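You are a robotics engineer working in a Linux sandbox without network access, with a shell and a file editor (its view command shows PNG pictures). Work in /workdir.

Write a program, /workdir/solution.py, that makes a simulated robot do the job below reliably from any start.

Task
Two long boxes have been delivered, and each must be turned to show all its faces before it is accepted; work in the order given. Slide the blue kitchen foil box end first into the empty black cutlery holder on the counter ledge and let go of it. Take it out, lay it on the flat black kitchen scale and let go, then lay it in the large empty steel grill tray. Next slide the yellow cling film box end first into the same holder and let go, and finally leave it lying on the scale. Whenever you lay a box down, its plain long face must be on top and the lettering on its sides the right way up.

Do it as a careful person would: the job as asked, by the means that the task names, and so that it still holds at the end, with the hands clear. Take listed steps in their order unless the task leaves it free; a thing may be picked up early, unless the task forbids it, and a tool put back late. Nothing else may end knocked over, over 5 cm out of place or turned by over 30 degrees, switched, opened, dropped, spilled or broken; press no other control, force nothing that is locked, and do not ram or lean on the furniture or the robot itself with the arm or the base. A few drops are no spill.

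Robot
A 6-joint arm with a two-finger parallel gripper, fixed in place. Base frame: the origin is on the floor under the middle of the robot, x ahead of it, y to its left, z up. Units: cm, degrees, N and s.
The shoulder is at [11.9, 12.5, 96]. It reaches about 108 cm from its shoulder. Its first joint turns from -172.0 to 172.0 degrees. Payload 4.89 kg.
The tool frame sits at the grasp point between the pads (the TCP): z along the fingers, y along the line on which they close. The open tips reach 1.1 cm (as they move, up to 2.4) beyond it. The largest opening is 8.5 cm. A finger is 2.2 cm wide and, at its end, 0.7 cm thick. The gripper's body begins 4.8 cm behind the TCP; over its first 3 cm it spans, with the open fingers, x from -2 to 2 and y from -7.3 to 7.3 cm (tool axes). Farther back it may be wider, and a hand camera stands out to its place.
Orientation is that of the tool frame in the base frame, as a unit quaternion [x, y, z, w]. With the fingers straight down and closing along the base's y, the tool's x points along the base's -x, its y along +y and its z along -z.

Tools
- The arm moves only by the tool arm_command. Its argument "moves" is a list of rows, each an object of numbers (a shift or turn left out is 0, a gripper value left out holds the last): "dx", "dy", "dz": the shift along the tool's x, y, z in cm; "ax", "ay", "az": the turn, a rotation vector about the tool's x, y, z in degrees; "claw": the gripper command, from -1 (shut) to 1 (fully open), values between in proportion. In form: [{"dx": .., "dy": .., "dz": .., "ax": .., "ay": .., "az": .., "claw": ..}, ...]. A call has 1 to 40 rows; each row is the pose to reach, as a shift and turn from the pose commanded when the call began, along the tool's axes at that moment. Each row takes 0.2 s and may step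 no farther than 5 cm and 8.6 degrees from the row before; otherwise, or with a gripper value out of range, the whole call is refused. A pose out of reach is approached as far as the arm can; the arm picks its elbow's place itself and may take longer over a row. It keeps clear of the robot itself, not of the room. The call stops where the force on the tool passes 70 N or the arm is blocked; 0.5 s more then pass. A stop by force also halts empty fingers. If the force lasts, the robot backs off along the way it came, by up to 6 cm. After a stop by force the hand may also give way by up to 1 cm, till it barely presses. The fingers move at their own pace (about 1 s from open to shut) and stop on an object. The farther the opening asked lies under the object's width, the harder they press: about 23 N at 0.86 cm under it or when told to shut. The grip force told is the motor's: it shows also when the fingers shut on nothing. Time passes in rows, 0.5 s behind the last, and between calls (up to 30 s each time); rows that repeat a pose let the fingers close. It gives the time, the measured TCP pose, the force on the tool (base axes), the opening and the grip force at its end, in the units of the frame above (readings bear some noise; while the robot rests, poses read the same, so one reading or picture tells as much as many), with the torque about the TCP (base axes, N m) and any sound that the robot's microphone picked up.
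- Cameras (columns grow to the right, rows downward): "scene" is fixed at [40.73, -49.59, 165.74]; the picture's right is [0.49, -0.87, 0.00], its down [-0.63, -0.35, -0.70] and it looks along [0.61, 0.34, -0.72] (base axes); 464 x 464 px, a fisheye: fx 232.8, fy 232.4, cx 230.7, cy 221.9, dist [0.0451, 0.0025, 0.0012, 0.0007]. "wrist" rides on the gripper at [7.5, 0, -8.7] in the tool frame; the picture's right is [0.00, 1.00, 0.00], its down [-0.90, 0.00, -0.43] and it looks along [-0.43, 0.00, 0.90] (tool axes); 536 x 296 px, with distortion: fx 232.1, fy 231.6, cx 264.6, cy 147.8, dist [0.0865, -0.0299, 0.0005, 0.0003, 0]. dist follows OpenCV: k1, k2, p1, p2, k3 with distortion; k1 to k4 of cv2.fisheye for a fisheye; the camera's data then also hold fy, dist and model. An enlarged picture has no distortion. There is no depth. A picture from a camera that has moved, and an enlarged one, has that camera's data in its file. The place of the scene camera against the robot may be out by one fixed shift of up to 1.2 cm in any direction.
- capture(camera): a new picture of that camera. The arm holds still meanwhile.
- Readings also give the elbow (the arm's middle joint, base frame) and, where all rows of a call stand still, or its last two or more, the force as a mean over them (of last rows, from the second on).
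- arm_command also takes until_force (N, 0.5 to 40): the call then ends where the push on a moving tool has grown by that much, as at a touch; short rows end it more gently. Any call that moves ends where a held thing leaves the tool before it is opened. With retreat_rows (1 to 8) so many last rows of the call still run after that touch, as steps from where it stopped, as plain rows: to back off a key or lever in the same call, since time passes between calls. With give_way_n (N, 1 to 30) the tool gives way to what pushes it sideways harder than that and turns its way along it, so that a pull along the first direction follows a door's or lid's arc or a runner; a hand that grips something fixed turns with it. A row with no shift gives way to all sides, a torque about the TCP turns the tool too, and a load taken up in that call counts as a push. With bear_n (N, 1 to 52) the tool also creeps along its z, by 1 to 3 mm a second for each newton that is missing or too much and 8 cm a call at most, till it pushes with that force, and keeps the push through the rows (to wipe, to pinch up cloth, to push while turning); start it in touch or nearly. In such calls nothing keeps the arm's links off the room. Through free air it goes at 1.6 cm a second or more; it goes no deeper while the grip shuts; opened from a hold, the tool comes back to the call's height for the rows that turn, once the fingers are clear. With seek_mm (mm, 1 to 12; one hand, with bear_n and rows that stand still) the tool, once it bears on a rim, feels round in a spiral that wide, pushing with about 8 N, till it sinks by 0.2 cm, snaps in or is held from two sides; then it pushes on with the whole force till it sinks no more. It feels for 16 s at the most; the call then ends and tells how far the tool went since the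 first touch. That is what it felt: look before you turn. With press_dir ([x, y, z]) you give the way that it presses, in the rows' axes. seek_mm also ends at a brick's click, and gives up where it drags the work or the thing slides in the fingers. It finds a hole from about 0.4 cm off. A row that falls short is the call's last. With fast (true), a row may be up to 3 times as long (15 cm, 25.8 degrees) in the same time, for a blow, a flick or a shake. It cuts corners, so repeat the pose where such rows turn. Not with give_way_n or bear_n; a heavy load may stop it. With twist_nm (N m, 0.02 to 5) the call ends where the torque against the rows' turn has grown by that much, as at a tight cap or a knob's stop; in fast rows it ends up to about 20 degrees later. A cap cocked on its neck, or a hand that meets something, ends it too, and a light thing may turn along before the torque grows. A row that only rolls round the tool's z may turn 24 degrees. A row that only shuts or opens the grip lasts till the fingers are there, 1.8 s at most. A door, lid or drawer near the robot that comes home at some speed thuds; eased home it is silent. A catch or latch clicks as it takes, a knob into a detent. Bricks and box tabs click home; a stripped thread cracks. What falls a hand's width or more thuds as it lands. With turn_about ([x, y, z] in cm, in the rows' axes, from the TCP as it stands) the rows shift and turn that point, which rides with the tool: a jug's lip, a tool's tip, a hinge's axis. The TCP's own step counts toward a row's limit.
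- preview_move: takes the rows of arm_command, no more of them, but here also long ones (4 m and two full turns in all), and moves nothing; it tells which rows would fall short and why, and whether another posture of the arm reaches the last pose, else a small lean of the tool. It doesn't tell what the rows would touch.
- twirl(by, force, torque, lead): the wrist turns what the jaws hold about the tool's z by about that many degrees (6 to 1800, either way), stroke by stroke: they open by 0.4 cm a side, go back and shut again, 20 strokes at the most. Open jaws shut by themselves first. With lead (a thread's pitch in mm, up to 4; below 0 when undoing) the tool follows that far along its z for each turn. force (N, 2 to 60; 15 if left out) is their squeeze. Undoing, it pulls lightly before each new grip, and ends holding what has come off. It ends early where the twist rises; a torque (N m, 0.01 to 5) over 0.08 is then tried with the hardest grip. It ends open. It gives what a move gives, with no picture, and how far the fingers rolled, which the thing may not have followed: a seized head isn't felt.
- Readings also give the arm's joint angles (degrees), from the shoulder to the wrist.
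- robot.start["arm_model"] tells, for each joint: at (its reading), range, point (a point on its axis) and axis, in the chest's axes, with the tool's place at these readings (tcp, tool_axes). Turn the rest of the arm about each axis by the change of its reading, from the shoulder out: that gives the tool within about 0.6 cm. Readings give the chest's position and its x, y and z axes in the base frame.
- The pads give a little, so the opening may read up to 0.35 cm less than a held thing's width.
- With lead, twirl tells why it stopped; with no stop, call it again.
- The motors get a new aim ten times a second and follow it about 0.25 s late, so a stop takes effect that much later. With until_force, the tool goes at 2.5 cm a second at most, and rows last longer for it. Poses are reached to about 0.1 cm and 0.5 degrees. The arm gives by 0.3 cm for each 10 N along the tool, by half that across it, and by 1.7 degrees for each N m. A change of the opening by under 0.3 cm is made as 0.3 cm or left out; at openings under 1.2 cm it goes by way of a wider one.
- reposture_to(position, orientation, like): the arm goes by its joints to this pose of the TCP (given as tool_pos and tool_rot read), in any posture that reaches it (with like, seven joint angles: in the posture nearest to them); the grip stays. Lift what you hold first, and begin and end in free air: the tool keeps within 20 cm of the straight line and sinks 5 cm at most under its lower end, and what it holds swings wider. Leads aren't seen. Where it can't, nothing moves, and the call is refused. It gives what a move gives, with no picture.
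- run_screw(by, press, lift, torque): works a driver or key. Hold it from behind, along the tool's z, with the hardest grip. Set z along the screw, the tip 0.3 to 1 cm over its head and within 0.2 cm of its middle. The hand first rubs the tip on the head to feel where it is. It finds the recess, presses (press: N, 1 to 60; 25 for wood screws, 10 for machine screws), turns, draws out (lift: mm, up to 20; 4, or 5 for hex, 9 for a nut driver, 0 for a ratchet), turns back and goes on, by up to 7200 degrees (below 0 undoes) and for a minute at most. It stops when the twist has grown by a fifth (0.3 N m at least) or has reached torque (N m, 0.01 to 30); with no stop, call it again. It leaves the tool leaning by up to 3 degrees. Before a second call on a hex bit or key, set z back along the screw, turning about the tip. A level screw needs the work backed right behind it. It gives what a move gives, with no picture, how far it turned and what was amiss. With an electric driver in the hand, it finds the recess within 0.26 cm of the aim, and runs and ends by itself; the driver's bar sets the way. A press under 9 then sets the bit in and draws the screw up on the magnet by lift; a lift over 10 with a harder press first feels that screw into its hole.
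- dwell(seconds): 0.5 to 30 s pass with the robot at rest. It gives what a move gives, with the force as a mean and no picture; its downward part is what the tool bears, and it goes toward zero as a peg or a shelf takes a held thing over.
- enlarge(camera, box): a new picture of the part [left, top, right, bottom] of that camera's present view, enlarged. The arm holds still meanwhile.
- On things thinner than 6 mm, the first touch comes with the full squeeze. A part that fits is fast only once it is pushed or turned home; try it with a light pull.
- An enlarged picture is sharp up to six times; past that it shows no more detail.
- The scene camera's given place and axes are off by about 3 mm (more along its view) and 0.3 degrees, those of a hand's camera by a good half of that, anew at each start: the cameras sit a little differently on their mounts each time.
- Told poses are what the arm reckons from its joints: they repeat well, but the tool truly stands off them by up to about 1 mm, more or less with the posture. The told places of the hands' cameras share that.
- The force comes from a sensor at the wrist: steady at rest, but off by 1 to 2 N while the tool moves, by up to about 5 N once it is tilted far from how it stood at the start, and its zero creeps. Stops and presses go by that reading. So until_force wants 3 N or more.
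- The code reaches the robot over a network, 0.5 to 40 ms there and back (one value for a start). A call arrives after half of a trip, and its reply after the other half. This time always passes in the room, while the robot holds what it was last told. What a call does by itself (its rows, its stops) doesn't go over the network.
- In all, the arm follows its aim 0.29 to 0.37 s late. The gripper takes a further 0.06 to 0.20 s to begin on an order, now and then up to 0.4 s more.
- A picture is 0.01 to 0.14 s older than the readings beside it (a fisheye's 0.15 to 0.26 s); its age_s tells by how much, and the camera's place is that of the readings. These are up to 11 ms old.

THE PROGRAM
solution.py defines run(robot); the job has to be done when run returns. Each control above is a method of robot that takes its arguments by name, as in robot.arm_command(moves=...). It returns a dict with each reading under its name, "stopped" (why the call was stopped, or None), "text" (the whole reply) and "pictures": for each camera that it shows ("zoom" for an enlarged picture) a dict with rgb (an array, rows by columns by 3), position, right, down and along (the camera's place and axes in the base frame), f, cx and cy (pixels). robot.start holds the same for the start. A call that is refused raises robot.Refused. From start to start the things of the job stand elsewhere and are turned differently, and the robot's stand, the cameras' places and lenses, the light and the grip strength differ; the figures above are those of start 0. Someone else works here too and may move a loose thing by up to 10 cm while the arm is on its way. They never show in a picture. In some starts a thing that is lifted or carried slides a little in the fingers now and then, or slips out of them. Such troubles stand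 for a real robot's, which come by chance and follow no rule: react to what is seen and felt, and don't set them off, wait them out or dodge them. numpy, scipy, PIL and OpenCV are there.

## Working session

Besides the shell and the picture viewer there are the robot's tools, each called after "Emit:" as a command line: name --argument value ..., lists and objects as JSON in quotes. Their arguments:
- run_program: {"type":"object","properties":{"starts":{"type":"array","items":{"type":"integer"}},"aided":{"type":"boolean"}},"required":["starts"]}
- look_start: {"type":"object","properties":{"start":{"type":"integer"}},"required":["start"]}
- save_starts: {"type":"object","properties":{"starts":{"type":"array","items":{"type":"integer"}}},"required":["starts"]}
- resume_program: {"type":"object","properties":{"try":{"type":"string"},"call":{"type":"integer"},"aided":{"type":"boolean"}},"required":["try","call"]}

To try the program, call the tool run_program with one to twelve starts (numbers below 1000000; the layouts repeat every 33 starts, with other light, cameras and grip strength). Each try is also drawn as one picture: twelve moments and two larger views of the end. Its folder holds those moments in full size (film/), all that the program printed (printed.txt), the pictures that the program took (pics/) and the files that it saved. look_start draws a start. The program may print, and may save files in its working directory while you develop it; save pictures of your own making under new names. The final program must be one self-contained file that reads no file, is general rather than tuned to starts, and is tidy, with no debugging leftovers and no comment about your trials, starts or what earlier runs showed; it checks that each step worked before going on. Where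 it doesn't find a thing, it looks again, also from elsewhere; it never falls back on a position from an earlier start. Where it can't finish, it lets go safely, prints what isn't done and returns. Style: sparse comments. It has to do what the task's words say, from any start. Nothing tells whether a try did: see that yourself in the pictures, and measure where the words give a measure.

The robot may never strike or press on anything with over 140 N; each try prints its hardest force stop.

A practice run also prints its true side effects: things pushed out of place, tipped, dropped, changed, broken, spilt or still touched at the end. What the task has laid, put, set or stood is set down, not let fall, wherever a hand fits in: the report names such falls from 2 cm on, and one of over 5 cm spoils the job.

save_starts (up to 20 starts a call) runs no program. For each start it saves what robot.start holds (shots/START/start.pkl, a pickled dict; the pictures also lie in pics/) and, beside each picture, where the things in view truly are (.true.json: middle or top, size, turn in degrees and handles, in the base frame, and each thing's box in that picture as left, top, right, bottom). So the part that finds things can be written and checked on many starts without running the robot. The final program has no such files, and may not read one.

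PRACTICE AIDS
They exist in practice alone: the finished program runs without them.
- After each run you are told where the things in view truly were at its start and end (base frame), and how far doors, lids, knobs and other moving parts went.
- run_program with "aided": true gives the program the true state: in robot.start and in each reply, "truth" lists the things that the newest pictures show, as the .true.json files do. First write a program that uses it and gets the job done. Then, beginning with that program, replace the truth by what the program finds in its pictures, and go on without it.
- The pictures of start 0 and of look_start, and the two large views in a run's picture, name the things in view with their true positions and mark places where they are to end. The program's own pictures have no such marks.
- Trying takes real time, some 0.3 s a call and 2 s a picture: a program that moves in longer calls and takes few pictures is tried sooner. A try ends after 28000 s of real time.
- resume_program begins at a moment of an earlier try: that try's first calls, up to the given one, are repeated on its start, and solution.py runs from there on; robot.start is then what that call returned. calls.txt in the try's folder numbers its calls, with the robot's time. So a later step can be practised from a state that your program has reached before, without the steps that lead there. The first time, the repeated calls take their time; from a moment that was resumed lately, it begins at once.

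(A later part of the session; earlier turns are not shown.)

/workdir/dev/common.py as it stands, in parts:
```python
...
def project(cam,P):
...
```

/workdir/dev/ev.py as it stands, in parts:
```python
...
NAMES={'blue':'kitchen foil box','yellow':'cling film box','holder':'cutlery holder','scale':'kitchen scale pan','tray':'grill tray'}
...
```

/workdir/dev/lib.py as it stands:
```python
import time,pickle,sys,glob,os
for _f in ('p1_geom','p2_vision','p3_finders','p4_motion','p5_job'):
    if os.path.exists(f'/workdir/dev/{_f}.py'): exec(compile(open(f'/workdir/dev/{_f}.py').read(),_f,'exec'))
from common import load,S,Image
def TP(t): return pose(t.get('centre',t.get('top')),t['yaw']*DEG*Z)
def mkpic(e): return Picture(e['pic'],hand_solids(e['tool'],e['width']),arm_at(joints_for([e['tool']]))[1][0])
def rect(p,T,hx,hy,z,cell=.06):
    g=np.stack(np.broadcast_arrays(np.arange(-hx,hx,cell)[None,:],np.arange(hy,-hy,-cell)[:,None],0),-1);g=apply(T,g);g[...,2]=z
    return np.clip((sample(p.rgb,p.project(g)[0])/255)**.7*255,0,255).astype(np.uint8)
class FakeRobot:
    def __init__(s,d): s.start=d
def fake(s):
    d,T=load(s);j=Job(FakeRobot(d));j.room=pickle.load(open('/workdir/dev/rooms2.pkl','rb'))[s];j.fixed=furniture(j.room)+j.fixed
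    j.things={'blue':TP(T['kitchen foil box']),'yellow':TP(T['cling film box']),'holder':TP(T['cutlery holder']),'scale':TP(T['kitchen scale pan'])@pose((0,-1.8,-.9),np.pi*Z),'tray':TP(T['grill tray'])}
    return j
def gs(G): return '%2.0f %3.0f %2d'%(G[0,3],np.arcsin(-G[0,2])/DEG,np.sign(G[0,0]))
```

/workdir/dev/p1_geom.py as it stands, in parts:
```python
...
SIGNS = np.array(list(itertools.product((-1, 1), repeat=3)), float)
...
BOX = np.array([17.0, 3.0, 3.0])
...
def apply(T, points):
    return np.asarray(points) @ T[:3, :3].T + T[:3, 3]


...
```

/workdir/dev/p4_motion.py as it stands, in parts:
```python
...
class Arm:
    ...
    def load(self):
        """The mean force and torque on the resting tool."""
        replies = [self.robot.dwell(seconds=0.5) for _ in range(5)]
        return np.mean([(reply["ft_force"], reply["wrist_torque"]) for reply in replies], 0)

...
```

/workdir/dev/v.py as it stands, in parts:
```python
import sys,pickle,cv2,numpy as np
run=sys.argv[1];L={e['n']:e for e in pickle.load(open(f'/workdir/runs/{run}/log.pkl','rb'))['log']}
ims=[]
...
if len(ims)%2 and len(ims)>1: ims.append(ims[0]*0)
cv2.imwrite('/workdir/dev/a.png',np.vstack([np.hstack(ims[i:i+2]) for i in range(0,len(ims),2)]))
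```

```bash
cd /workdir; awk '/DONE blue tray/,/DONE yellow holder/' runs/015_start56/trace.txt | grep "find yellow" | head -16 | cut -c1-80; cat > dev/vb.py <<'E'
from ev import *
run,col=sys.argv[1:3];D=pickle.load(open(f'/workdir/runs/{run}/log.pkl','rb'));L={e['n']:e for e in D['log']};ims=[]
for n in sys.argv[3:]:
    e=L[int(n)];p=mkpic(e);T=TP(e['truth'][NAMES[col]]);uv,_=p.project(apply(T,SIGNS*BOX));c=uv.mean(0);k=2.4
    M=np.array([[k,0,260-k*c[0]],[0,k,220-k*c[1]]]);im=cv2.warpAffine(cv2.cvtColor(np.asarray(e['pic']['rgb'],np.uint8),cv2.COLOR_RGB2BGR),M,(520,440),flags=cv2.INTER_CUBIC)
    for q in uv@M[:,:2].T+M[:,2]: cv2.circle(im,tuple(q.round().astype(int)),2,(0,0,255),-1)
    cv2.putText(im,n,(3,14),0,.5,(0,0,255));ims.append(im)
if len(ims)%2 and len(ims)>1: ims.append(ims[0]*0)
cv2.imwrite('/workdir/dev/a.png',np.vstack([np.hstack(ims[i:i+2]) for i in range(0,len(ims),2)]))
E
cd dev; python3 vb.py 015_start56 yellow 129 131
```

```text
   find yellow [129] s0.63 v0.74 err -5.50 -0.05 0.00 yaw 1.6 tilt 0/0.0
   find yellow [129, 131] s0.64 v1.58 err -5.49 -0.43 0.00 yaw -0.7 tilt 0/0.0
   find yellow [133] s0.77 v0.59 err -4.82 -0.44 0.00 yaw -0.3 tilt 0/0.0
   find yellow [135] s0.81 v0.81 err -3.42 -0.26 0.00 yaw 0.2 tilt 0/0.0
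   find yellow [162] s0.59 v0.97 err -0.25 -0.61 0.00 yaw -1.1 tilt 0/0.0
   find yellow [162, 164] s0.58 v2.00 err -0.20 0.11 0.00 yaw 1.3 tilt 0/0.0
   find yellow [166] s0.79 v0.69 err -4.85 -0.41 0.00 yaw -0.4 tilt 0/0.0
   find yellow [172] s0.67 v0.78 err -6.09 -0.33 0.00 yaw -1.8 tilt 0/0.0
   find yellow [172, 174] s0.61 v1.61 err -5.87 0.01 0.00 yaw 0.5 tilt 0/0.0
   find yellow [176] s0.76 v0.77 err -6.03 -0.47 0.00 yaw -0.7 tilt 0/0.0
   find yellow [178] s0.87 v0.81 err -3.72 -0.03 0.00 yaw 0.8 tilt 0/0.0
   find yellow [205] s0.59 v1.00 err -0.20 0.12 0.00 yaw 0.5 tilt 0/0.0
   find yellow [205, 207] s0.59 v2.00 err -0.12 0.16 0.00 yaw 1.1 tilt 0/0.0
   find yellow [209] s0.80 v0.71 err -4.63 -0.33 0.00 yaw -0.7 tilt 0/0.0
   find yellow [211] s0.86 v0.69 err -4.70 -0.08 0.00 yaw -0.2 tilt 0/0.0
   find yellow [216] s0.68 v0.78 err -6.08 -0.32 0.00 yaw -2.4 tilt 0/0.0
```

View /workdir/dev/a.png

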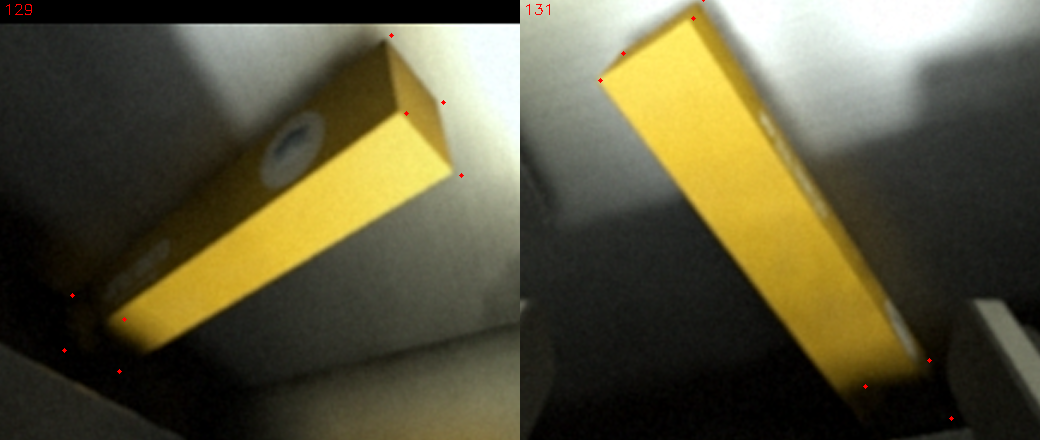

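```bash
cd /workdir; wc -l dev/p*.py dev/wrap.py; cat dev/p5_job.py
```

```text
  216 dev/p1_geom.py
  122 dev/p2_vision.py
  221 dev/p3_finders.py
  246 dev/p4_motion.py
  564 dev/p5_job.py
   73 dev/wrap.py
 1442 total


# ---------------------------------------------------------------- where a box can rest

HALF_SIZES = {"blue": BOX, "yellow": BOX, "holder": HOLDER, "scale": SCALE, "tray": TRAY}
PAN, TARE_BUTTON = np.array([0, -1.8, 0.9]), np.array([-5.4, 8.6, 1.2])
TRAY_FLOOR, HOLDER_FLOOR = -0.85, -7.1
OPEN_SPOT = np.array([15.0, -28.0, COUNTER_Z + BOX[2]])
HALF_TURN = pose(rotvec=np.pi * Z)


def upright(box):
    return abs(box[2, 0]) > 0.7


def plumb(box):
    """A box standing like this one, but straight up and as high as on the holder's floor."""
    middle = (*box[:2, 3], LEDGE_Z + HOLDER[2] + HOLDER_FLOOR + BOX[0])
    return frame(middle, np.sign(box[2, 0]) * Z, box[:3, 2] * (1, 1, 0))


def resting_poses(place, T):
    """Box poses at a place that stands at T, each with a cost."""
    if place == "holder":
        return [(T @ pose((0, 0, HOLDER_FLOOR + BOX[0]), turn * DEG * Z) @ pose(rotvec=end * DEG * Y), 0)
                for turn in range(0, 360, 90) for end in (-90, 90)]
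    if place == "tray":
        # The box is almost as long as the tray; it has the most play on the diagonal.
        return [(T @ pose((0, y, TRAY_FLOOR + BOX[2]), (end + turn) * DEG * Z), 0 if turn else 4 + abs(y) / 6)
                for end in (0, 180) for turn, y in ((-27, 0), (27, 0), (0, 0), (0, -3), (0, 3), (0, -6), (0, 6))]
    if place == "scale":
        boxes = [(pose(PAN + BOX[2] * Z, turn * DEG * Z), 2 * np.sin(turn * DEG) ** 2) for turn in range(0, 360, 15)]
        return [(T @ box, cost) for box, cost in boxes if distance_to((box, BOX), TARE_BUTTON) > 3]
    return [(T @ pose((x, y, OPEN_SPOT[2]), turn * DEG * Z), abs(x - OPEN_SPOT[0]) / 10)
            for x in (9, 15, 21) for y in range(-98, -13, 7) for turn in range(0, 360, 30)]


def rests_at(box, place, T):
    """Whether the box is properly in or on a place that stands at T."""
    local = inv(T) @ box
    if place == "holder":
        return upright(box) and (abs(local[:2, 3]) < HOLDER[:2]).all()
    if place == "scale":
        return box[2, 2] > 0.9 and np.linalg.norm((local[:3, 3] - PAN)[:2]) < 3
    return box[2, 2] > 0.9 and (abs(apply(local, SIGNS * BOX)[:, :2]) < TRAY[:2] + 1.5).all()


def box_room(box, solids):
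    centres = apply(box, BOX_SPHERES[:, :3])
    return min((distance_to(solid, centres) - BOX_SPHERES[:, 3]).min() for solid in solids)


def body_points(T, half):
    return apply(T, np.array(list(itertools.product((-1, -0.9, 0, 0.9, 1), (-1, 1), (-0.5, 1)))) * half)


def area_points(room, area, z):
    return apply(room, [(x, y, z) for x in np.linspace(*area[0], 4) for y in np.linspace(*area[1], 4)])


def backed_off(tools, distance):
    return tools @ pose((0, 0, -distance))


def lifts(box):
    """How far the box must rise straight up, and how much farther it should."""
    return (2 * HOLDER[2] + 3.5, 9.0) if upright(box) else (3.0, 4.0)


# ---------------------------------------------------------------- what the robot knows of the room

LEAST_SCORES = {"holder": 0.56, "scale": 0.25, "tray": 0.37, "blue": 0.35, "yellow": 0.35}
BOX_AREAS = [(((0, 55), (y - 45, y)), COUNTER_Z + BOX[2]) for y in (0, -38, -75)] + [(((35, 65), (-40, 5)), LEDGE_Z + 12)]


def still_at(name, pictures, T, best):
    """Whether the thing's edges show at T about as well as at the best fit."""
    there = fit_thing(name, pictures, T, 0.6)
    return there.seen > 0.3 and there.score > max(best.score - 0.08, 0.33, LEAST_SCORES[name] - 0.2 * (1 - there.seen))


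class Scene:
    def __init__(self, arm):
        self.arm, self.room, self.cast = arm, None, 0.0
        self.fixed = [block(pose(), extents) for extents in MAST]
        self.things, self.measured, self.fallen = {}, set(), set()
        self.held = self.grasp = self.seen_at = None

    def solids(self, *without):
        """The counter, the ledge, and then all else."""
        return self.fixed + [(T, HALF_SIZES[name]) for name, T in self.things.items()
                             if name not in (*without, self.held)]

    def screens(self, subject):
        return self.solids(subject, "scale", "tray")[1:]

    def space(self):
        solids = self.solids()
        if self.room is not None and "holder" not in self.measured:
            solids.append(block(self.room, (*KINDS["holder"].area, (LEDGE_Z, LEDGE_Z + 2 * HOLDER[2]))))
        return Space(solids, 2 * BOX[1], self.grasp) if self.held else Space(solids)

    def go(self, goal):
        """Goes to the tool pose; False if there is no free way."""
        way = find_path(self.space(), self.arm.aim, goal, self.room)
        if way is not None and not self.arm.follow(way, 0.7 if self.held else 1.0):
            raise Setback("the arm was stopped on its way")
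        return way is not None

    def views(self, colour, pictures):
        return [(picture, colour_planes(picture, colour, self.cast)) for picture in pictures]

    def picture(self, subject):
        picture = self.arm.picture().behind(self.screens(subject))
        if not self.held:
            return picture
        self.check_grasp(picture)
        return picture.behind([(self.arm.tool @ inv(self.grasp), BOX + 0.4)])

    def fit_held(self, picture, swing=0):
        tool = self.arm.tool
        return fit_box(self.views(self.held, [picture]), tool @ pose(rotvec=swing * DEG * Y) @ self.seen_at,
                       (0, 0.2, 1.3, 0, 5 * DEG, 0.7 * DEG), up=tool[:3, 2])

    def check_grasp(self, picture):
        """Measures how far the held box has sunk or tilted in the fingers since it was last seen there."""
        if not self.arm.gripping:
            raise Setback("the box is no longer in the fingers")
        tool, fit = self.arm.tool, self.fit_held(picture)
        if fit.score < 0.5:
            swung = best_of(self.fit_held(picture, swing) for swing in (-40, -20, 20, 40))
            fit = swung if swung.score > max(fit.score + 0.15, 0.5) else fit
        box = tool @ self.seen_at
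        distance, angle = gap(box, fit.pose)
        if fit.score > 0.4 and (distance > 0.4 or angle > 2 * DEG):
            self.grasp, self.seen_at = inv(fit.pose) @ box @ self.grasp, inv(tool) @ fit.pose

    def look(self, points, subject, pictures, screens=()):
        """Adds a picture of the points from another side; False if there is no way to one."""
        tools = viewpoints(points, self.space(), self.screens(subject) + list(screens), self.arm.aim,
                           self.room[:3, 0], [picture.eye for picture in pictures[-3:]])
        arrived = any(self.go(tool) for tool in tools[:6])
        if arrived:
            pictures.append(self.picture(subject))
        return arrived

    def survey(self):
        arm, pictures = self.arm, []
        start = arm.aim[:3, 3]
        if start[2] < 140:
            arm.line(shifted(arm.aim, (143 - start[2]) * Z), 1.0)
            arm.line(shifted(arm.aim, start * (1, 1, 0) * min(42 / np.hypot(*start[:2]) - 1, 0)), 1.0)
        order = -1 if np.arctan2(start[1], start[0]) > 10 * DEG else 1
        for turns in ((-35, 10, 55)[::order], (32, -12, -58)):
            for turn in turns:
                if self.go(pose(rotvec=turn * DEG * Z) @ frame((42, 0, 145), -X, -Z)):
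                    pictures.append(arm.picture())
            fit = find_room(pictures)
            if fit.score > 0.55:
                break
        else:
            raise Setback("the counter was not found")
        self.room, self.cast = fit.pose, neutral_warmth(pictures, fit.pose)
        self.fixed = furniture(self.room) + self.fixed
        pictures = [picture.behind(self.fixed[1:]) for picture in pictures]
        for name in ("blue", "yellow", "scale", "tray"):
            fit = self.find(name, pictures, None)
            if fit.score > LEAST_SCORES[name]:
                self.things[name] = fit.pose

    def level(self, box):
        """A box lying like this one on what is under its middle."""
        floor = COUNTER_Z
        for T, half in self.solids("blue", "yellow", "holder"):
            top = T[2, 3] + (TRAY_FLOOR if half is TRAY else half[2])
            if floor < top < box[2, 3] and (abs(apply(inv(T), box[:3, 3])) < half)[:2].all():
                floor = top
        return pose((*box[:2, 3], floor + BOX[2]), yaw_of(box) * Z)

    def find(self, name, pictures, guess):
        if name in KINDS:
            return find_thing(name, pictures, self.room, guess)
        views = self.views(name, pictures)
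        if guess is None:
            fits = [fit_lying(views, self.level(T)) for floor in (COUNTER_Z, LEDGE_Z)[:1 + (name in self.fallen)]
                    for T in lying_candidates(views, apply(self.room, (25, -55, 0)), 60, floor + BOX[2] + 1)]
            if name in self.fallen:
                fits.append(fit_standing(views, resting_poses("holder", self.things["holder"])[0][0]))
            return best_of(fit for fit in fits if fit.seen > 0.3)
        if upright(guess):
            return fit_standing(views, plumb(guess))
        starts = lying_candidates(views, guess[:3, 3], 14, guess[2, 3] + 1) + [guess]
        fit = best_of(fit_lying(views, self.level(T)) for T in starts)
        alike = [fit.pose @ end @ roll for end in (pose(), HALF_TURN) for roll in ROLLS]
        return fit._replace(pose=min(alike, key=lambda T: gap(T, guess)[1]))

    def locate(self, name):
        """Looks until a view confirms where the thing is; searches its whole area when it is not there."""
        guess, pictures = self.things.get(name), []
        known = guess if name in self.measured and name in KINDS else None
        areas = itertools.cycle([(KINDS[name].area, KINDS[name].base + KINDS[name].half[2])] if name in KINDS else BOX_AREAS)
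        for _ in range(9):
            points = area_points(self.room, *next(areas)) if guess is None else body_points(guess, HALF_SIZES[name])
            if not self.look(points, name, pictures):
                guess = None
                continue
            fit = self.find(name, pictures[-2:], guess)
            if known is not None and still_at(name, pictures[-2:], known, fit):
                self.things[name] = known
                self.measured.add(name)
                return
            self.measured.discard(name)
            if fit.score < LEAST_SCORES[name]:
                guess = guess if len(pictures) < 2 + (known is not None) else None
                continue
            distance, angle = (np.inf, 0) if guess is None else gap(guess, fit.pose)
            guess = self.things[name] = fit.pose
            if len(pictures) > 1 and distance < 1.5 and angle < 5 * DEG:
                if name not in KINDS:
                    self.read_faces(name, pictures[-2:])
                self.measured.add(name)
                return
        raise Setback(f"the {name} was not found")

    def read_faces(self, colour, pictures):
        """Tells from the logos where the plain face is; after a fall it looks until it has seen one."""
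        box = self.things[colour]
        sides = apply(box if upright(box) else self.level(box), [(x, y, 0) for x in (-14, -7, 7, 14) for y in (-3, 3)])
        for _ in range(3):
            votes = roll_votes(self.views(colour, pictures), box)
            if votes.max() > 0.6:
                self.things[colour] = box @ ROLLS[votes.argmax()]
                break
            if colour not in self.fallen or not self.look(sides, colour, pictures, [(box, BOX)]):
                break
        self.fallen.discard(colour)


# ---------------------------------------------------------------- choosing grasps

def handling_costs(scene, colour, box, grasps):
    """How awkward each grasp is for taking up or putting down the box at this pose."""
    space = Space(scene.solids(colour, "tray"))
    tools, (lift, spare) = box @ grasps, np.outer(lifts(box), Z)
    needed = space.clearance([tools, backed_off(tools, 6.5), shifted(tools, lift), shifted(tools, lift / 2)]).min(0)
    costs = np.where(needed > 0.8, 4 * np.maximum(1.5 - needed, 0), np.inf)
    fine = np.isfinite(costs)
    wanted = space.clearance([backed_off(tools[fine], 13), shifted(tools[fine], lift + spare)])
    costs[fine] += 0.4 * np.clip(4 - wanted, 0, 5).sum(0)
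    return costs


def plan_move(scene, colour, box, place):
    """The best grasp and resting pose that take the box to the place; None if there are none."""
    if scene.held:
        grasps, costs, starts = scene.grasp[None], np.zeros(1), scene.arm.aim[None]
    else:
        faces = ROLLS if place == "holder" else ROLLS[:1]
        grasps = np.concatenate([roll @ GRASPS for roll in faces])
        costs = np.tile(GRASP_COSTS, len(faces)) + handling_costs(scene, colour, box, grasps)
        keep = np.argsort(costs)[:min(np.isfinite(costs).sum(), 20 if place == "counter" else 200)]
        grasps, costs, starts = grasps[keep], costs[keep], box @ grasps[keep]
    best, least = None, np.inf
    for goal, cost in resting_poses(place, scene.things.get(place, scene.room)):
        room = box_room(goal, scene.solids(colour, place)[2:])
        if room < 1 or not len(grasps):
            continue
        if place == "holder":
            # It should stand with its plain face, or else with a face next to that, within reach.
            cost += min(penalty for roll, penalty in zip(ROLLS, (0, 30, 60, 30))
                        if penalty == 60 or np.isfinite(handling_costs(scene, colour, goal @ roll, GRASPS[::3])).any())
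        travel = np.linalg.norm((joints_for(goal @ grasps) - joints_for(starts)) * JOINT_SWEEP, axis=1)
        total = costs + cost + max(3.5 - room, 0) + handling_costs(scene, colour, goal, grasps) + np.nan_to_num(travel) / 80
        if total.min() < least:
            best, least = (grasps[total.argmin()], goal), total.min()
    return best


def plan_slide(scene, colour, place):
    """A hold, a shift along the counter and whether to grip, that bring a hemmed-in box into the open."""
    box, space = scene.things[colour], Space(scene.solids(colour))
    level, others = scene.level(box), scene.solids(colour)[2:]
    best, least = None, np.inf
    for turn, length in itertools.product(range(0, 360, 45), (5, 9, 13)):
        shift = length * (level @ pose(rotvec=turn * DEG * Z))[:3, 0]
        end = apply(inv(scene.room), level[:3, 3] + shift)
        room = min(box_room(shifted(level, shift * t), others) for t in (0.25, 0.5, 0.75, 1))
        if end[0] < min(8, apply(inv(scene.room), level[:3, 3])[0] - 0.5) or room < min(box_room(level, others), 1) - 0.3:
            continue
        cost = np.linalg.norm(end - OPEN_SPOT) / 3 + length / 8
        cost += 8 * (plan_move(scene, colour, shifted(box, shift), place) is None)
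        holds = [(level @ DRAGS, DRAG_COSTS / 3, shift, True)]
        if turn in (90, 270):
            rakes = (level @ HALF_TURN if turn == 90 else level) @ RAKES
            holds.append((rakes, RAKE_COSTS + 1, shift * (1 + RAKE_GAP / length), False))
        for tools, costs, stroke, grip in holds:
            ends = shifted(tools, stroke)
            free = space.clearance([tools, backed_off(tools, 6.5), shifted(tools, stroke / 2), ends,
                                    backed_off(ends, 6.5)]).min(0)
            total = cost + costs + np.where(free > 0.4, 4 * np.maximum(1.5 - free, 0), np.inf)
            if total.min() < least:
                best, least = (inv(box) @ tools[total.argmin()], stroke, grip), total.min()
    return best


def free_run(space, tool, direction, longest):
    """The tool pose as far along the direction as there is good room."""
    way = np.array([shifted(tool, direction * d) for d in np.arange(0.5, longest + 0.1, 0.5)])
    room = space.clearance(way)
    tight = room < np.minimum(np.maximum.accumulate(room) - 0.3, 2.5)
    return way[max(np.argmax(tight) - 1, 0) if tight.any() else -1]


# ---------------------------------------------------------------- handling the boxes

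FLAT_GRIP = 2 * BOX[1] + 0.12
SEATING_PLAY = {"holder": 8, "scale": 1.3, "tray": 0.65, "counter": 4}


class Job(Scene):
    def __init__(self, robot):
        super().__init__(Arm(robot))
        self.squeeze, self.doubts, self.put_at = 5.3, 0, {}

    def stand_off(self, colour, tool):
        return free_run(Space(self.solids(colour, "tray")), backed_off(tool, 6), -tool[:3, 2], 7)

    def raised(self, box):
        lift, spare = lifts(box)
        return free_run(Space(self.solids()), shifted(box @ self.grasp, (lift - 0.5) * Z), Z, spare + 0.5)

    def recheck(self, colour):
        """Looks at the box once more from just before it."""
        box, picture = self.things[colour], self.picture(colour)
        views = self.views(colour, [picture])
        if upright(box):
            close = fit_box(views, box, (0, 0.5, 0.5, 3 * DEG, 2 * DEG, 2 * DEG))._replace(pose=box)
        else:
            close = fit_box(views, box, (0, 0.4, 0, 0, 0, DEG))
            askew = fit_box(views, box, (0, 0.5, 1.5, 0, 5 * DEG, DEG))
            propped = gap(box, askew.pose)[1] > 4 * DEG and askew.score > max(close.score + 0.1, 0.5)
            close = askew if propped else close
        wide = self.find(colour, [picture], box)
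        aside = np.linalg.norm((inv(box) @ wide.pose)[1:3, 3]) > 1 or gap(box, wide.pose)[1] > 4 * DEG
        if self.doubts < 3 and (close.score < 0.15 or aside and wide.score > close.score + 0.08):
            self.doubts += 1
            raise Setback(f"the {colour} box has moved")
        if close.score > 0.45:
            self.things[colour] = close.pose

    def reach_for(self, colour, hold):
        self.measured.discard(colour)
        self.put_at.pop(colour, None)
        if not self.go(self.stand_off(colour, self.things[colour] @ hold)):
            raise Setback(f"there is no way to the {colour} box")
        for short, pace, guard in ((5.5, 0.5, {}), (0, 0.08, {"until_force": 6})):
            self.recheck(colour)
            if not self.arm.line(backed_off(self.things[colour] @ hold, short), pace, **guard):
                raise Setback(f"the hand met something on its way to the {colour} box")
        self.doubts = 0

    def grip(self, colour):
        """Shuts the pads flat on the box, firmly enough to carry it but not so hard as to dent it."""
        arm = self.arm
        arm.open_to(self.squeeze)
        if arm.width > FLAT_GRIP:
            # The knuckles are on its edges, so it is nearer than was thought.
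            arm.open_to(OPEN)
            arm.line(backed_off(arm.aim, 0.8))
            self.things[colour] = shifted(self.things[colour], -0.8 * arm.aim[:3, 2])
            arm.open_to(self.squeeze)
        for _ in range(2):
            if not arm.gripping or arm.width > FLAT_GRIP:
                raise Setback("the fingers did not get a flat grip")
            force = arm.reading["grip_force"]
            wanted = np.clip(arm.width - (arm.width - self.squeeze) * 23 / force, 5.0, 5.5)
            if abs(force - 23) < 3 or abs(wanted - self.squeeze) < 0.05:
                return
            if wanted > self.squeeze - 0.29:
                arm.open_to(arm.width + 0.4)
            self.squeeze = wanted
            arm.open_to(wanted)

    def let_go(self, colour):
        self.arm.open_to(OPEN)
        self.held = self.grasp = None
        if self.space().clearance([self.arm.aim])[0] < 3:
            self.arm.line(self.stand_off(colour, self.arm.aim), 0.4)

    def slide(self, colour, place):
        plan = plan_slide(self, colour, place)
        if plan is None:
            raise Setback(f"the {colour} box is out of reach")
        hold, stroke, grip = plan
        self.reach_for(colour, hold)
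        if grip:
            self.grip(colour)
        before = self.arm.tool
        self.arm.line(shifted(self.arm.aim, stroke), 0.12, until_force=20)
        moved = (self.arm.tool - before)[:3, 3] * (1, 1, 0)
        self.things[colour] = shifted(self.things[colour], moved - unit(moved) * RAKE_GAP * (not grip))
        self.let_go(colour)

    def pick(self, colour, grasp):
        arm = self.arm
        self.reach_for(colour, grasp)
        empty = arm.load()
        self.grip(colour)
        box = self.things[colour]
        self.held, self.grasp, self.seen_at = colour, inv(box) @ arm.tool, inv(arm.tool) @ box
        if not upright(box):
            fit = self.fit_held(arm.picture())
            self.seen_at = inv(arm.tool) @ (fit.pose if fit.score > 0.45 else box)
        self.lift(box)
        self.picture(colour)
        if upright(box):
            return
        distance, angle = gap(grasp, self.grasp)
        if angle < 8 * DEG:
            self.balance(*arm.load() - empty)
        if distance > 1.2 or angle > 8 * DEG or abs(self.grasp[0, 3]) > 4.5:
            self.put(None, self.things[colour])
            raise Setback("the box sat badly in the fingers and was put back")

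    def balance(self, force, torque):
        """Corrects where along its length the box is held, from the line of its weight."""
        if force[2] > -2.5:
            return
        tool = self.arm.tool
        box = tool @ inv(self.grasp)
        error = (tool[:3, 3] + 100 * np.cross(Z, torque) / force[2] - box[:3, 3]) @ unit(box[:3, 0] * (1, 1, 0))
        if abs(error) > 1.5:
            self.grasp = pose(-error * X) @ self.grasp
            self.seen_at = self.seen_at @ pose(error * X)
            self.things[self.held] = self.things[self.held] @ pose(error * X)

    def lift(self, box):
        if not self.arm.line(self.raised(box), 0.3):
            raise Setback("the box could not be lifted")

    def lower(self, goal):
        """Lowers the box until it meets something; False if it meets nothing."""
        arm, last = self.arm, np.inf
        for height, pace in ((2.5, 0.12), (-1.5, 0.05)):
            while not arm.line(shifted(goal, height * Z), pace, until_force=5):
                above = arm.tool[2, 3] - goal[2, 3]
                if above < 0.45 or above > last - 0.4 or not arm.gripping:
                    return True
                last = above
        return False

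    def put(self, place, goal):
        arm, colour = self.arm, self.held
        if place is not None:
            if not self.go(self.raised(goal)):
                raise Setback(f"there is no way to the {place}")
            self.picture(colour)
        arm.line(self.raised(goal))
        touched = self.lower(goal @ self.grasp)
        if not upright(goal):
            self.picture(colour)
        box = arm.tool @ inv(self.grasp)
        above, tilted = box[2, 3] - goal[2, 3], place == "tray" and abs(box[2, 0]) > 2.3 * DEG
        if place and (not touched or tilted or above > SEATING_PLAY[place]):
            if tilted:
                # The high end is on the rim, so the box reaches farther that way than was thought.
                self.grasp = pose((-0.7 * np.sign(box[2, 0]), 0, 0)) @ self.grasp
            self.measured.discard(place)
            self.lift(goal)
            raise Setback(f"the box did not seat at the {place}")
        self.things[colour], self.put_at[colour] = shifted(box, -above * Z), place
        self.let_go(colour)

    def deliver(self, place):
        """Takes the held box to the place; False if its grasp does not allow that."""
        if place in KINDS:
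            self.locate(place)
        plan = plan_move(self, self.held, None, place)
        if plan is not None:
            self.put(place, plan[1])
        return plan is not None

    def set_aside(self):
        colour, origin = self.held, self.things[self.held]
        if not self.deliver("counter") and self.go(self.raised(origin)):
            self.put(None, origin)
        self.measured.discard(colour)

    def advance(self, colour, place):
        """Makes the next move that brings the box nearer to resting at the place."""
        box = self.things[colour]
        by_way_of = "holder" if box[2, 2] < 0.7 else place
        for target in dict.fromkeys((place, by_way_of)):
            if target not in self.measured:
                self.locate(target)
            plan = plan_move(self, colour, box, target)
            if plan is not None:
                self.pick(colour, plan[0])
                self.deliver(target)
                return
        plan = plan_move(self, colour, box, "counter") if upright(box) or self.level(box)[2, 3] > OPEN_SPOT[2] else None
        if plan is None:
            self.slide(colour, by_way_of)
        else:
            self.pick(colour, plan[0])
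            self.set_aside()

    def done(self, colour, place):
        for name in HALF_SIZES:
            if name not in self.things:
                self.locate(name)
        if colour not in self.measured:
            self.locate(colour)
        if self.put_at.get(colour) != place:
            return False
        self.locate(place)
        return rests_at(self.things[colour], place, self.things[place])

    def recover(self, colour):
        if self.held and self.arm.gripping:
            return
        if self.held:
            box = self.arm.tool @ inv(self.grasp)
            self.things[colour] = plumb(box) if rests_at(box, "holder", self.things["holder"]) else self.level(box)
            self.fallen.add(colour)
        self.measured.discard(colour)
        self.let_go(colour)

    def complete(self, colour, place):
        misses = 0
        for _ in range(14):
            try:
                if self.held:
                    misses += 1
                    if misses % 2 == 0 or not self.deliver(place):
                        self.set_aside()
                elif self.done(colour, place):
                    return
                else:
                    self.advance(colour, place)
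            except Setback as setback:
                print(f"{colour} box to the {place}: {setback}")
                self.recover(colour)
        raise Setback("too many setbacks")


STEPS = (("blue", "holder"), ("blue", "scale"), ("blue", "tray"), ("yellow", "holder"), ("yellow", "scale"))


def run(robot):
    job, steps = Job(robot), list(STEPS)
    try:
        job.survey()
        while steps:
            job.complete(*steps[0])
            steps.pop(0)
        steps = [("blue", "tray")]
        job.measured.discard("blue")
        job.complete(*steps[0])
    except Setback as setback:
        print(f"Giving up: {setback}. Not done: " + ", ".join(f"{colour} box to the {place}" for colour, place in steps))
        with contextlib.suppress(Setback):
            if job.held:
                job.set_aside()
```

```bash
cd /workdir; cat dev/p3_finders.py
```

```text
ROOM_EDGES = [(0, 0, -30, 90, 30, 1, 2.0), (0, 0, -90, 90, 30, 1, 1.0), (1, 15, 0, 90, 15, -1, 1.5),
              (0, 35, -30, 115, 30, 0, 1.0), (0, 35, -90, 115, 30, 0, 0.5), (0, 35, -30, 111, 30, 0, 0.5),
              (1, 50, 1, 115, 15, 0, 0.5), (1, 30, 1.8, 115, 22, 0, 0.5), (1, 30, 4.2, 115, 22, 0, 0.5),
              (0, 7.5, 25, 115, 20, 0, 0.5), (1, 15, -120, 90, 15, 0, 0.5)]


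def find_room(pictures):
    rough = edge_search(pictures, ROOM_EDGES, (25, 15), 50, np.arange(-70, 71, 2) * DEG, 1.25, 0.15)
    return edge_search(pictures, ROOM_EDGES, rough.pose[:2, 3], 3,
                       yaw_of(rough.pose) + np.arange(-1.5, 1.6, 0.25) * DEG, 0.4, 0.08)


def furniture(room):
    return [block(room, extents) for extents in FURNITURE.values()]


Kind = collections.namedtuple("Kind", "half base edges contrast cell area")
KINDS = {
    "holder": Kind(HOLDER, LEDGE_Z, outline(6.3, 4.6, 129.9, corner=0.6), 0.08, 0.4, ((37, 62), (-34, 0))),
    "scale": Kind(SCALE, COUNTER_Z, outline(8.5, 11, 91.8, sign=1, corner=1.5), 0.2, 0.75, ((5, 45), (-85, -30))),
    "tray": Kind(TRAY, COUNTER_Z, outline(17.6, 11.6, 92.4) + outline(17.5, 11.5, 90.3, weight=0.7), 0.08, 0.6,
                 ((5, 48), (-112, -65))),
}


def fit_thing(name, pictures, near, reach):
    kind, yaws = KINDS[name], yaw_of(near) + np.arange(-3, 3.1, 0.5) * DEG
    return edge_search(pictures, kind.edges, near[:2, 3], reach, yaws, 0.1, kind.contrast)


def find_thing(name, pictures, room, near=None, reach=13.0):
    """The holder, scale or tray, anywhere in its area or within reach of where it last was."""
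    kind = KINDS[name]
    area = np.array(kind.area, float)
    yaws = np.arange(0, 180, 4) * DEG
    if near is None:
        centre, reach = apply(room, (*area.mean(1), 0)), np.hypot(*np.ptp(area, axis=1)) / 2
    else:
        centre, yaws = near[:3, 3], yaw_of(near) + np.arange(-1, 1.01, 1 / np.ceil(reach * 0.9)) * min(reach * 3.5, 60) * DEG

    def bonus(places, yaw):
        if near is None:
            local = apply(inv(room), places)[..., :2]
            score = -1.0 * ((local < area[:, 0]) | (local > area[:, 1])).any(-1)
        else:
            score = -1.0 * (np.linalg.norm((places - centre)[..., :2], axis=-1) > reach)
        return score + (black_sides(pictures, places, yaw) if name == "holder" else 0)

    rough = edge_search(pictures, kind.edges, centre, reach, yaws, kind.cell, kind.contrast, bonus)
    fine = fit_thing(name, pictures, rough.pose, 2 * kind.cell)
    T = shifted(fine.pose, (kind.base + kind.half[2]) * Z)
    if name == "scale":
        ends = apply(T, [[(x, s * y, 0.9) for x in (-2.5, -1, 1, 2.5) for y in (7.3, 8.3, 9.3)] for s in (1, -1)])
        lit = np.zeros(2)
        for picture in pictures:
            uv, seen = picture.project(ends)
            lit += np.median(sample(picture.grey, uv), 1) * seen.all()
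        flip = lit[1] > lit[0] if near is None else T[:3, 1] @ near[:3, 1] < 0
        T = T @ pose(rotvec=np.pi * flip * Z)
    return Fit(T, fine.score, fine.seen)


def black_sides(pictures, places, yaw):
    """Rewards holder places whose body looks dark and whose foot meets the ledge in an edge."""
    turn = pose(rotvec=yaw * Z)
    body = apply(turn, [(x, y, z) for x in (-4.5, 4.5) for y in (-3, 3) for z in (117, 123, 129)])
    total = count = 0
    for picture in pictures:
        uv, seen = picture.project(places[..., None, :] + body)
        dark = np.clip((np.percentile(picture.grey, 60) - sample(picture.grey, uv)) / 0.6, -1, 1)
        total, count = total + (dark * seen).sum(-1), count + seen.sum(-1)
    return 0.2 * total / (count + 3)


# ---------------------------------------------------------------- the boxes

BEVEL = 0.15


def box_edge_samples():
    points, along, faces = [], [], []
    for axis, count in enumerate((20, 4, 4)):
        a, b = np.eye(3)[[(axis + 1) % 3, (axis + 2) % 3]]
        for s, t, f in itertools.product((-1, 1), (-1, 1), (np.arange(count) + 0.5) / count * 2 - 1):
            points.append((s * a + t * b + f * np.eye(3)[axis]) * (BOX - BEVEL))
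            along.append(np.eye(3)[axis])
            faces.append((s * a, t * b))
    return np.array(points), np.array(along), np.array(faces)


EDGE_POINTS, EDGE_ALONG, EDGE_FACES = box_edge_samples()
EDGE_WEIGHTS = 1 - 0.35 * EDGE_ALONG[:, 0]
PAST_ENDS = np.array([(s * x, 0, z) for s in (-1, 1) for x in (18.5, 21, 24) for z in (-1, 2.5)])
HUES = {"blue": (-1, 0.08, 0.3), "yellow": (1, 0.45, 0.9)}


def neutral_warmth(pictures, room):
    """The camera's colour cast, read off the steel counter."""
    points = apply(room, [(x, y, COUNTER_Z) for x in range(3, 33, 2) for y in range(-115, -40, 2)])
    values = []
    for picture in pictures:
        uv, seen = picture.project(points)
        values.append(sample(picture.warmth, uv)[seen])
    return float(np.median(np.concatenate(values)))


def colour_planes(picture, colour, cast):
    """Per pixel: the strength of the box's hue, how like the box it is, brightness and glare."""
    sign, low, high = HUES[colour]
    hue = sign * (picture.warmth - cast)
    return np.dstack([hue, np.clip((hue - low) / (high - low), 0, 1), picture.grey, picture.glare])


def box_scores(views, poses, band):
    """How well the outline of a box at each pose matches, comparing both sides of its edges band cm out."""
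    R, at = poses[:, :3, :3], poses[:, None, :3, 3]
    total = count = overrun = 0
    possible = 1e-6
    for picture, planes in views:
        eye = (picture.eye - at) @ R
        uv, seen = picture.project(PAST_ENDS @ R.transpose(0, 2, 1) + at)
        seen &= np.isinf(distance_along((pose(), BOX + 0.4), eye, unit(PAST_ENDS - eye)))
        overrun = overrun + (sample(planes, uv)[..., 1] ** 2 * seen).mean(1) / len(views)
        sight = eye - EDGE_POINTS
        facing = dot(sight[:, :, None], EDGE_FACES) > 0
        contour, crease = facing[..., 0] != facing[..., 1], facing.all(-1)
        out = unit(np.cross(EDGE_ALONG, sight))
        out *= band * np.sign(dot(out, EDGE_FACES.sum(1)))[..., None]
        uv_in, seen_in = picture.project((EDGE_POINTS - out) @ R.transpose(0, 2, 1) + at)
        uv_out, seen_out = picture.project((EDGE_POINTS + out) @ R.transpose(0, 2, 1) + at)
        hue, like, grey, glare = np.moveaxis(sample(planes, uv_in), -1, 0)
        hue_out, like_out, grey_out, glare_out = np.moveaxis(sample(planes, uv_out), -1, 0)
        step = soft(abs(grey - grey_out), 0.1)
        rim = np.maximum(np.maximum(like, 0.7 * glare) * soft(hue - hue_out, 0.1), 0.45 * glare * step * (1 - like_out))
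        fold = np.minimum(np.maximum(like, glare), np.maximum(like_out, glare_out)) * np.maximum(like, like_out)
        value = np.where(contour, rim + 0.15 * like, fold * (0.6 + 0.5 * step))
        weight = (contour + 0.5 * crease) * EDGE_WEIGHTS
        seen = weight * (seen_in & seen_out) * (1 - 0.7 * glare * glare_out * (1 - like))
        total, count, possible = total + (value * seen).sum(1), count + seen.sum(1), possible + weight.sum(1)
    return (total + 0.045 * possible) / (count + 0.15 * possible) - 0.4 * overrun, count / possible * len(views)


def fit_box(views, start, spread, rounds=8, tries=200, up=Z):
    """Refines a box pose; spread gives the doubt along and about its length, its width and up."""
    rng = np.random.default_rng(1)
    spread = np.array(spread, float)
    if abs(start[:3, 1] @ up) > abs(start[:3, 2] @ up):
        spread = spread[[0, 2, 1, 3, 5, 4]]
    mean, sigma = np.zeros(6), spread
    nearest = min(np.linalg.norm(p.eye - start[:3, 3]) for p, _ in views)
    for band in np.geomspace(np.clip(spread[:3].max(), 0.6, 2.0), nearest / 170, rounds):
        moves = mean + sigma * rng.normal(size=(tries, 6))
        moves[0] = mean
        poses = np.tile(np.eye(4), (tries, 1, 1))
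        poses[:, :3, :3], poses[:, :3, 3] = Rotation.from_rotvec(moves[:, 3:]).as_matrix(), moves[:, :3]
        scores, seen = box_scores(views, start @ poses, band)
        scores = scores - 0.002 * ((moves / (spread + 1e-9)) ** 2).sum(1)
        best = np.argsort(-scores)[:tries // 12]
        mean, sigma = moves[best].mean(0), 0.9 * moves[best].std(0) + 0.3 * sigma
    T = start @ pose(mean[:3], mean[3:])
    scores, seen = box_scores(views, T[None], max(0.25, band))
    return Fit(T, scores[0], seen[0])


def lying_candidates(views, centre, reach, z, count=3):
    """Poses of a box lying at height z that cover the most of its colour."""
    radius = reach + 22
    maps = [plan_view(picture, np.ascontiguousarray(planes[..., 1]), centre, radius, 1.0, z) for picture, planes in views]
    colour = sum(like * seen for like, seen in maps) / (sum(seen for _, seen in maps) + 0.2)
    n, found = int(radius), []
    for yaw in np.arange(0, 180, 5):
        turned = cv2.warpAffine(colour, cv2.getRotationMatrix2D((n, n), -float(yaw), 1), colour.shape)
        score = cv2.blur(turned, (7, 35)) - 0.9 * cv2.blur(turned, (19, 43))
        i, j = np.unravel_index(np.argmax(score), score.shape)
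        found.append((score[i, j], pose((*centre[:2], z), yaw * DEG * Z) @ pose((i - n, j - n, 0))))
    picked = []
    for score, T in sorted(found, key=lambda f: -f[0]):
        if score > 0.03 and all(abs(T[:3, 0] @ P[:3, 0]) < 0.97 or gap(T, P)[0] > 6 for P in picked):
            picked.append(T)
    return picked[:count]


def best_of(fits):
    return max(fits, key=lambda fit: fit.score, default=Fit(None, 0, 0))


def fit_lying(views, guess):
    """Fits a level box near the guess, starting from several places along it."""
    fits = [fit_box(views, guess @ pose((x, 0, 0)), (2.5, 2.0, 0, 0, 0, 5 * DEG), 6, 120) for x in (-9, 0, 9)]
    return fit_box(views, best_of(fits).pose, (1.0, 0.5, 0, 0, 0, 1.5 * DEG), 5, 150)


def fit_standing(views, guess):
    """Fits a box on its end near the guess; a turned or a leaning one has to match clearly better."""
    fit = fit_box(views, guess, (0, 0.7, 0.7, 0, 0, 0))
    rough = best_of(fit_box(views, guess, (0, doubt, doubt, 4 * doubt * DEG, 0, 0)) for doubt in (2, 5))
    for spread in ((0, 0.4, 0.4, 2 * DEG, 0, 0), (0, 2, 2, 5 * DEG, 10 * DEG, 10 * DEG)):
        other = fit_box(views, rough.pose, spread)
        fit = other if other.score > fit.score + 0.12 else fit
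    return fit


ROLLS = np.array([pose(rotvec=quarter * np.pi / 2 * X) for quarter in range(4)])
LOGO = np.array([(1.9 * np.cos(a), 3, 1.9 * np.sin(a)) for a in np.arange(10) * np.pi / 5]
                + [(x, 3, z) for x in (-3.8, 3.8) for z in (-1.5, 0, 1.5)]) + 10.2 * X


def roll_votes(views, box):
    """Support for each of ROLLS from the round logos, which sit at the reader's left on the lettered faces."""
    logos = np.zeros((2, 4))
    for (picture, planes), end, quarter in itertools.product(views, range(2), range(4)):
        face = box @ ROLLS[quarter] @ pose(rotvec=end * np.pi * Z)
        points = apply(face, LOGO)
        uv, seen = picture.project(points)
        if seen.all() and unit(picture.eye - points[0]) @ face[:3, 1] > 0.3:
            hue = sample(planes, uv)[:, 0]
            around = min(np.median(hue[10:13]), np.median(hue[13:]))
            logos[end, quarter] += np.clip((around - np.median(hue[:10])) / (abs(around) + 0.25) * 2.5 - 0.5, 0, 1)
    return 2 * logos.sum(0) - logos.sum()
```

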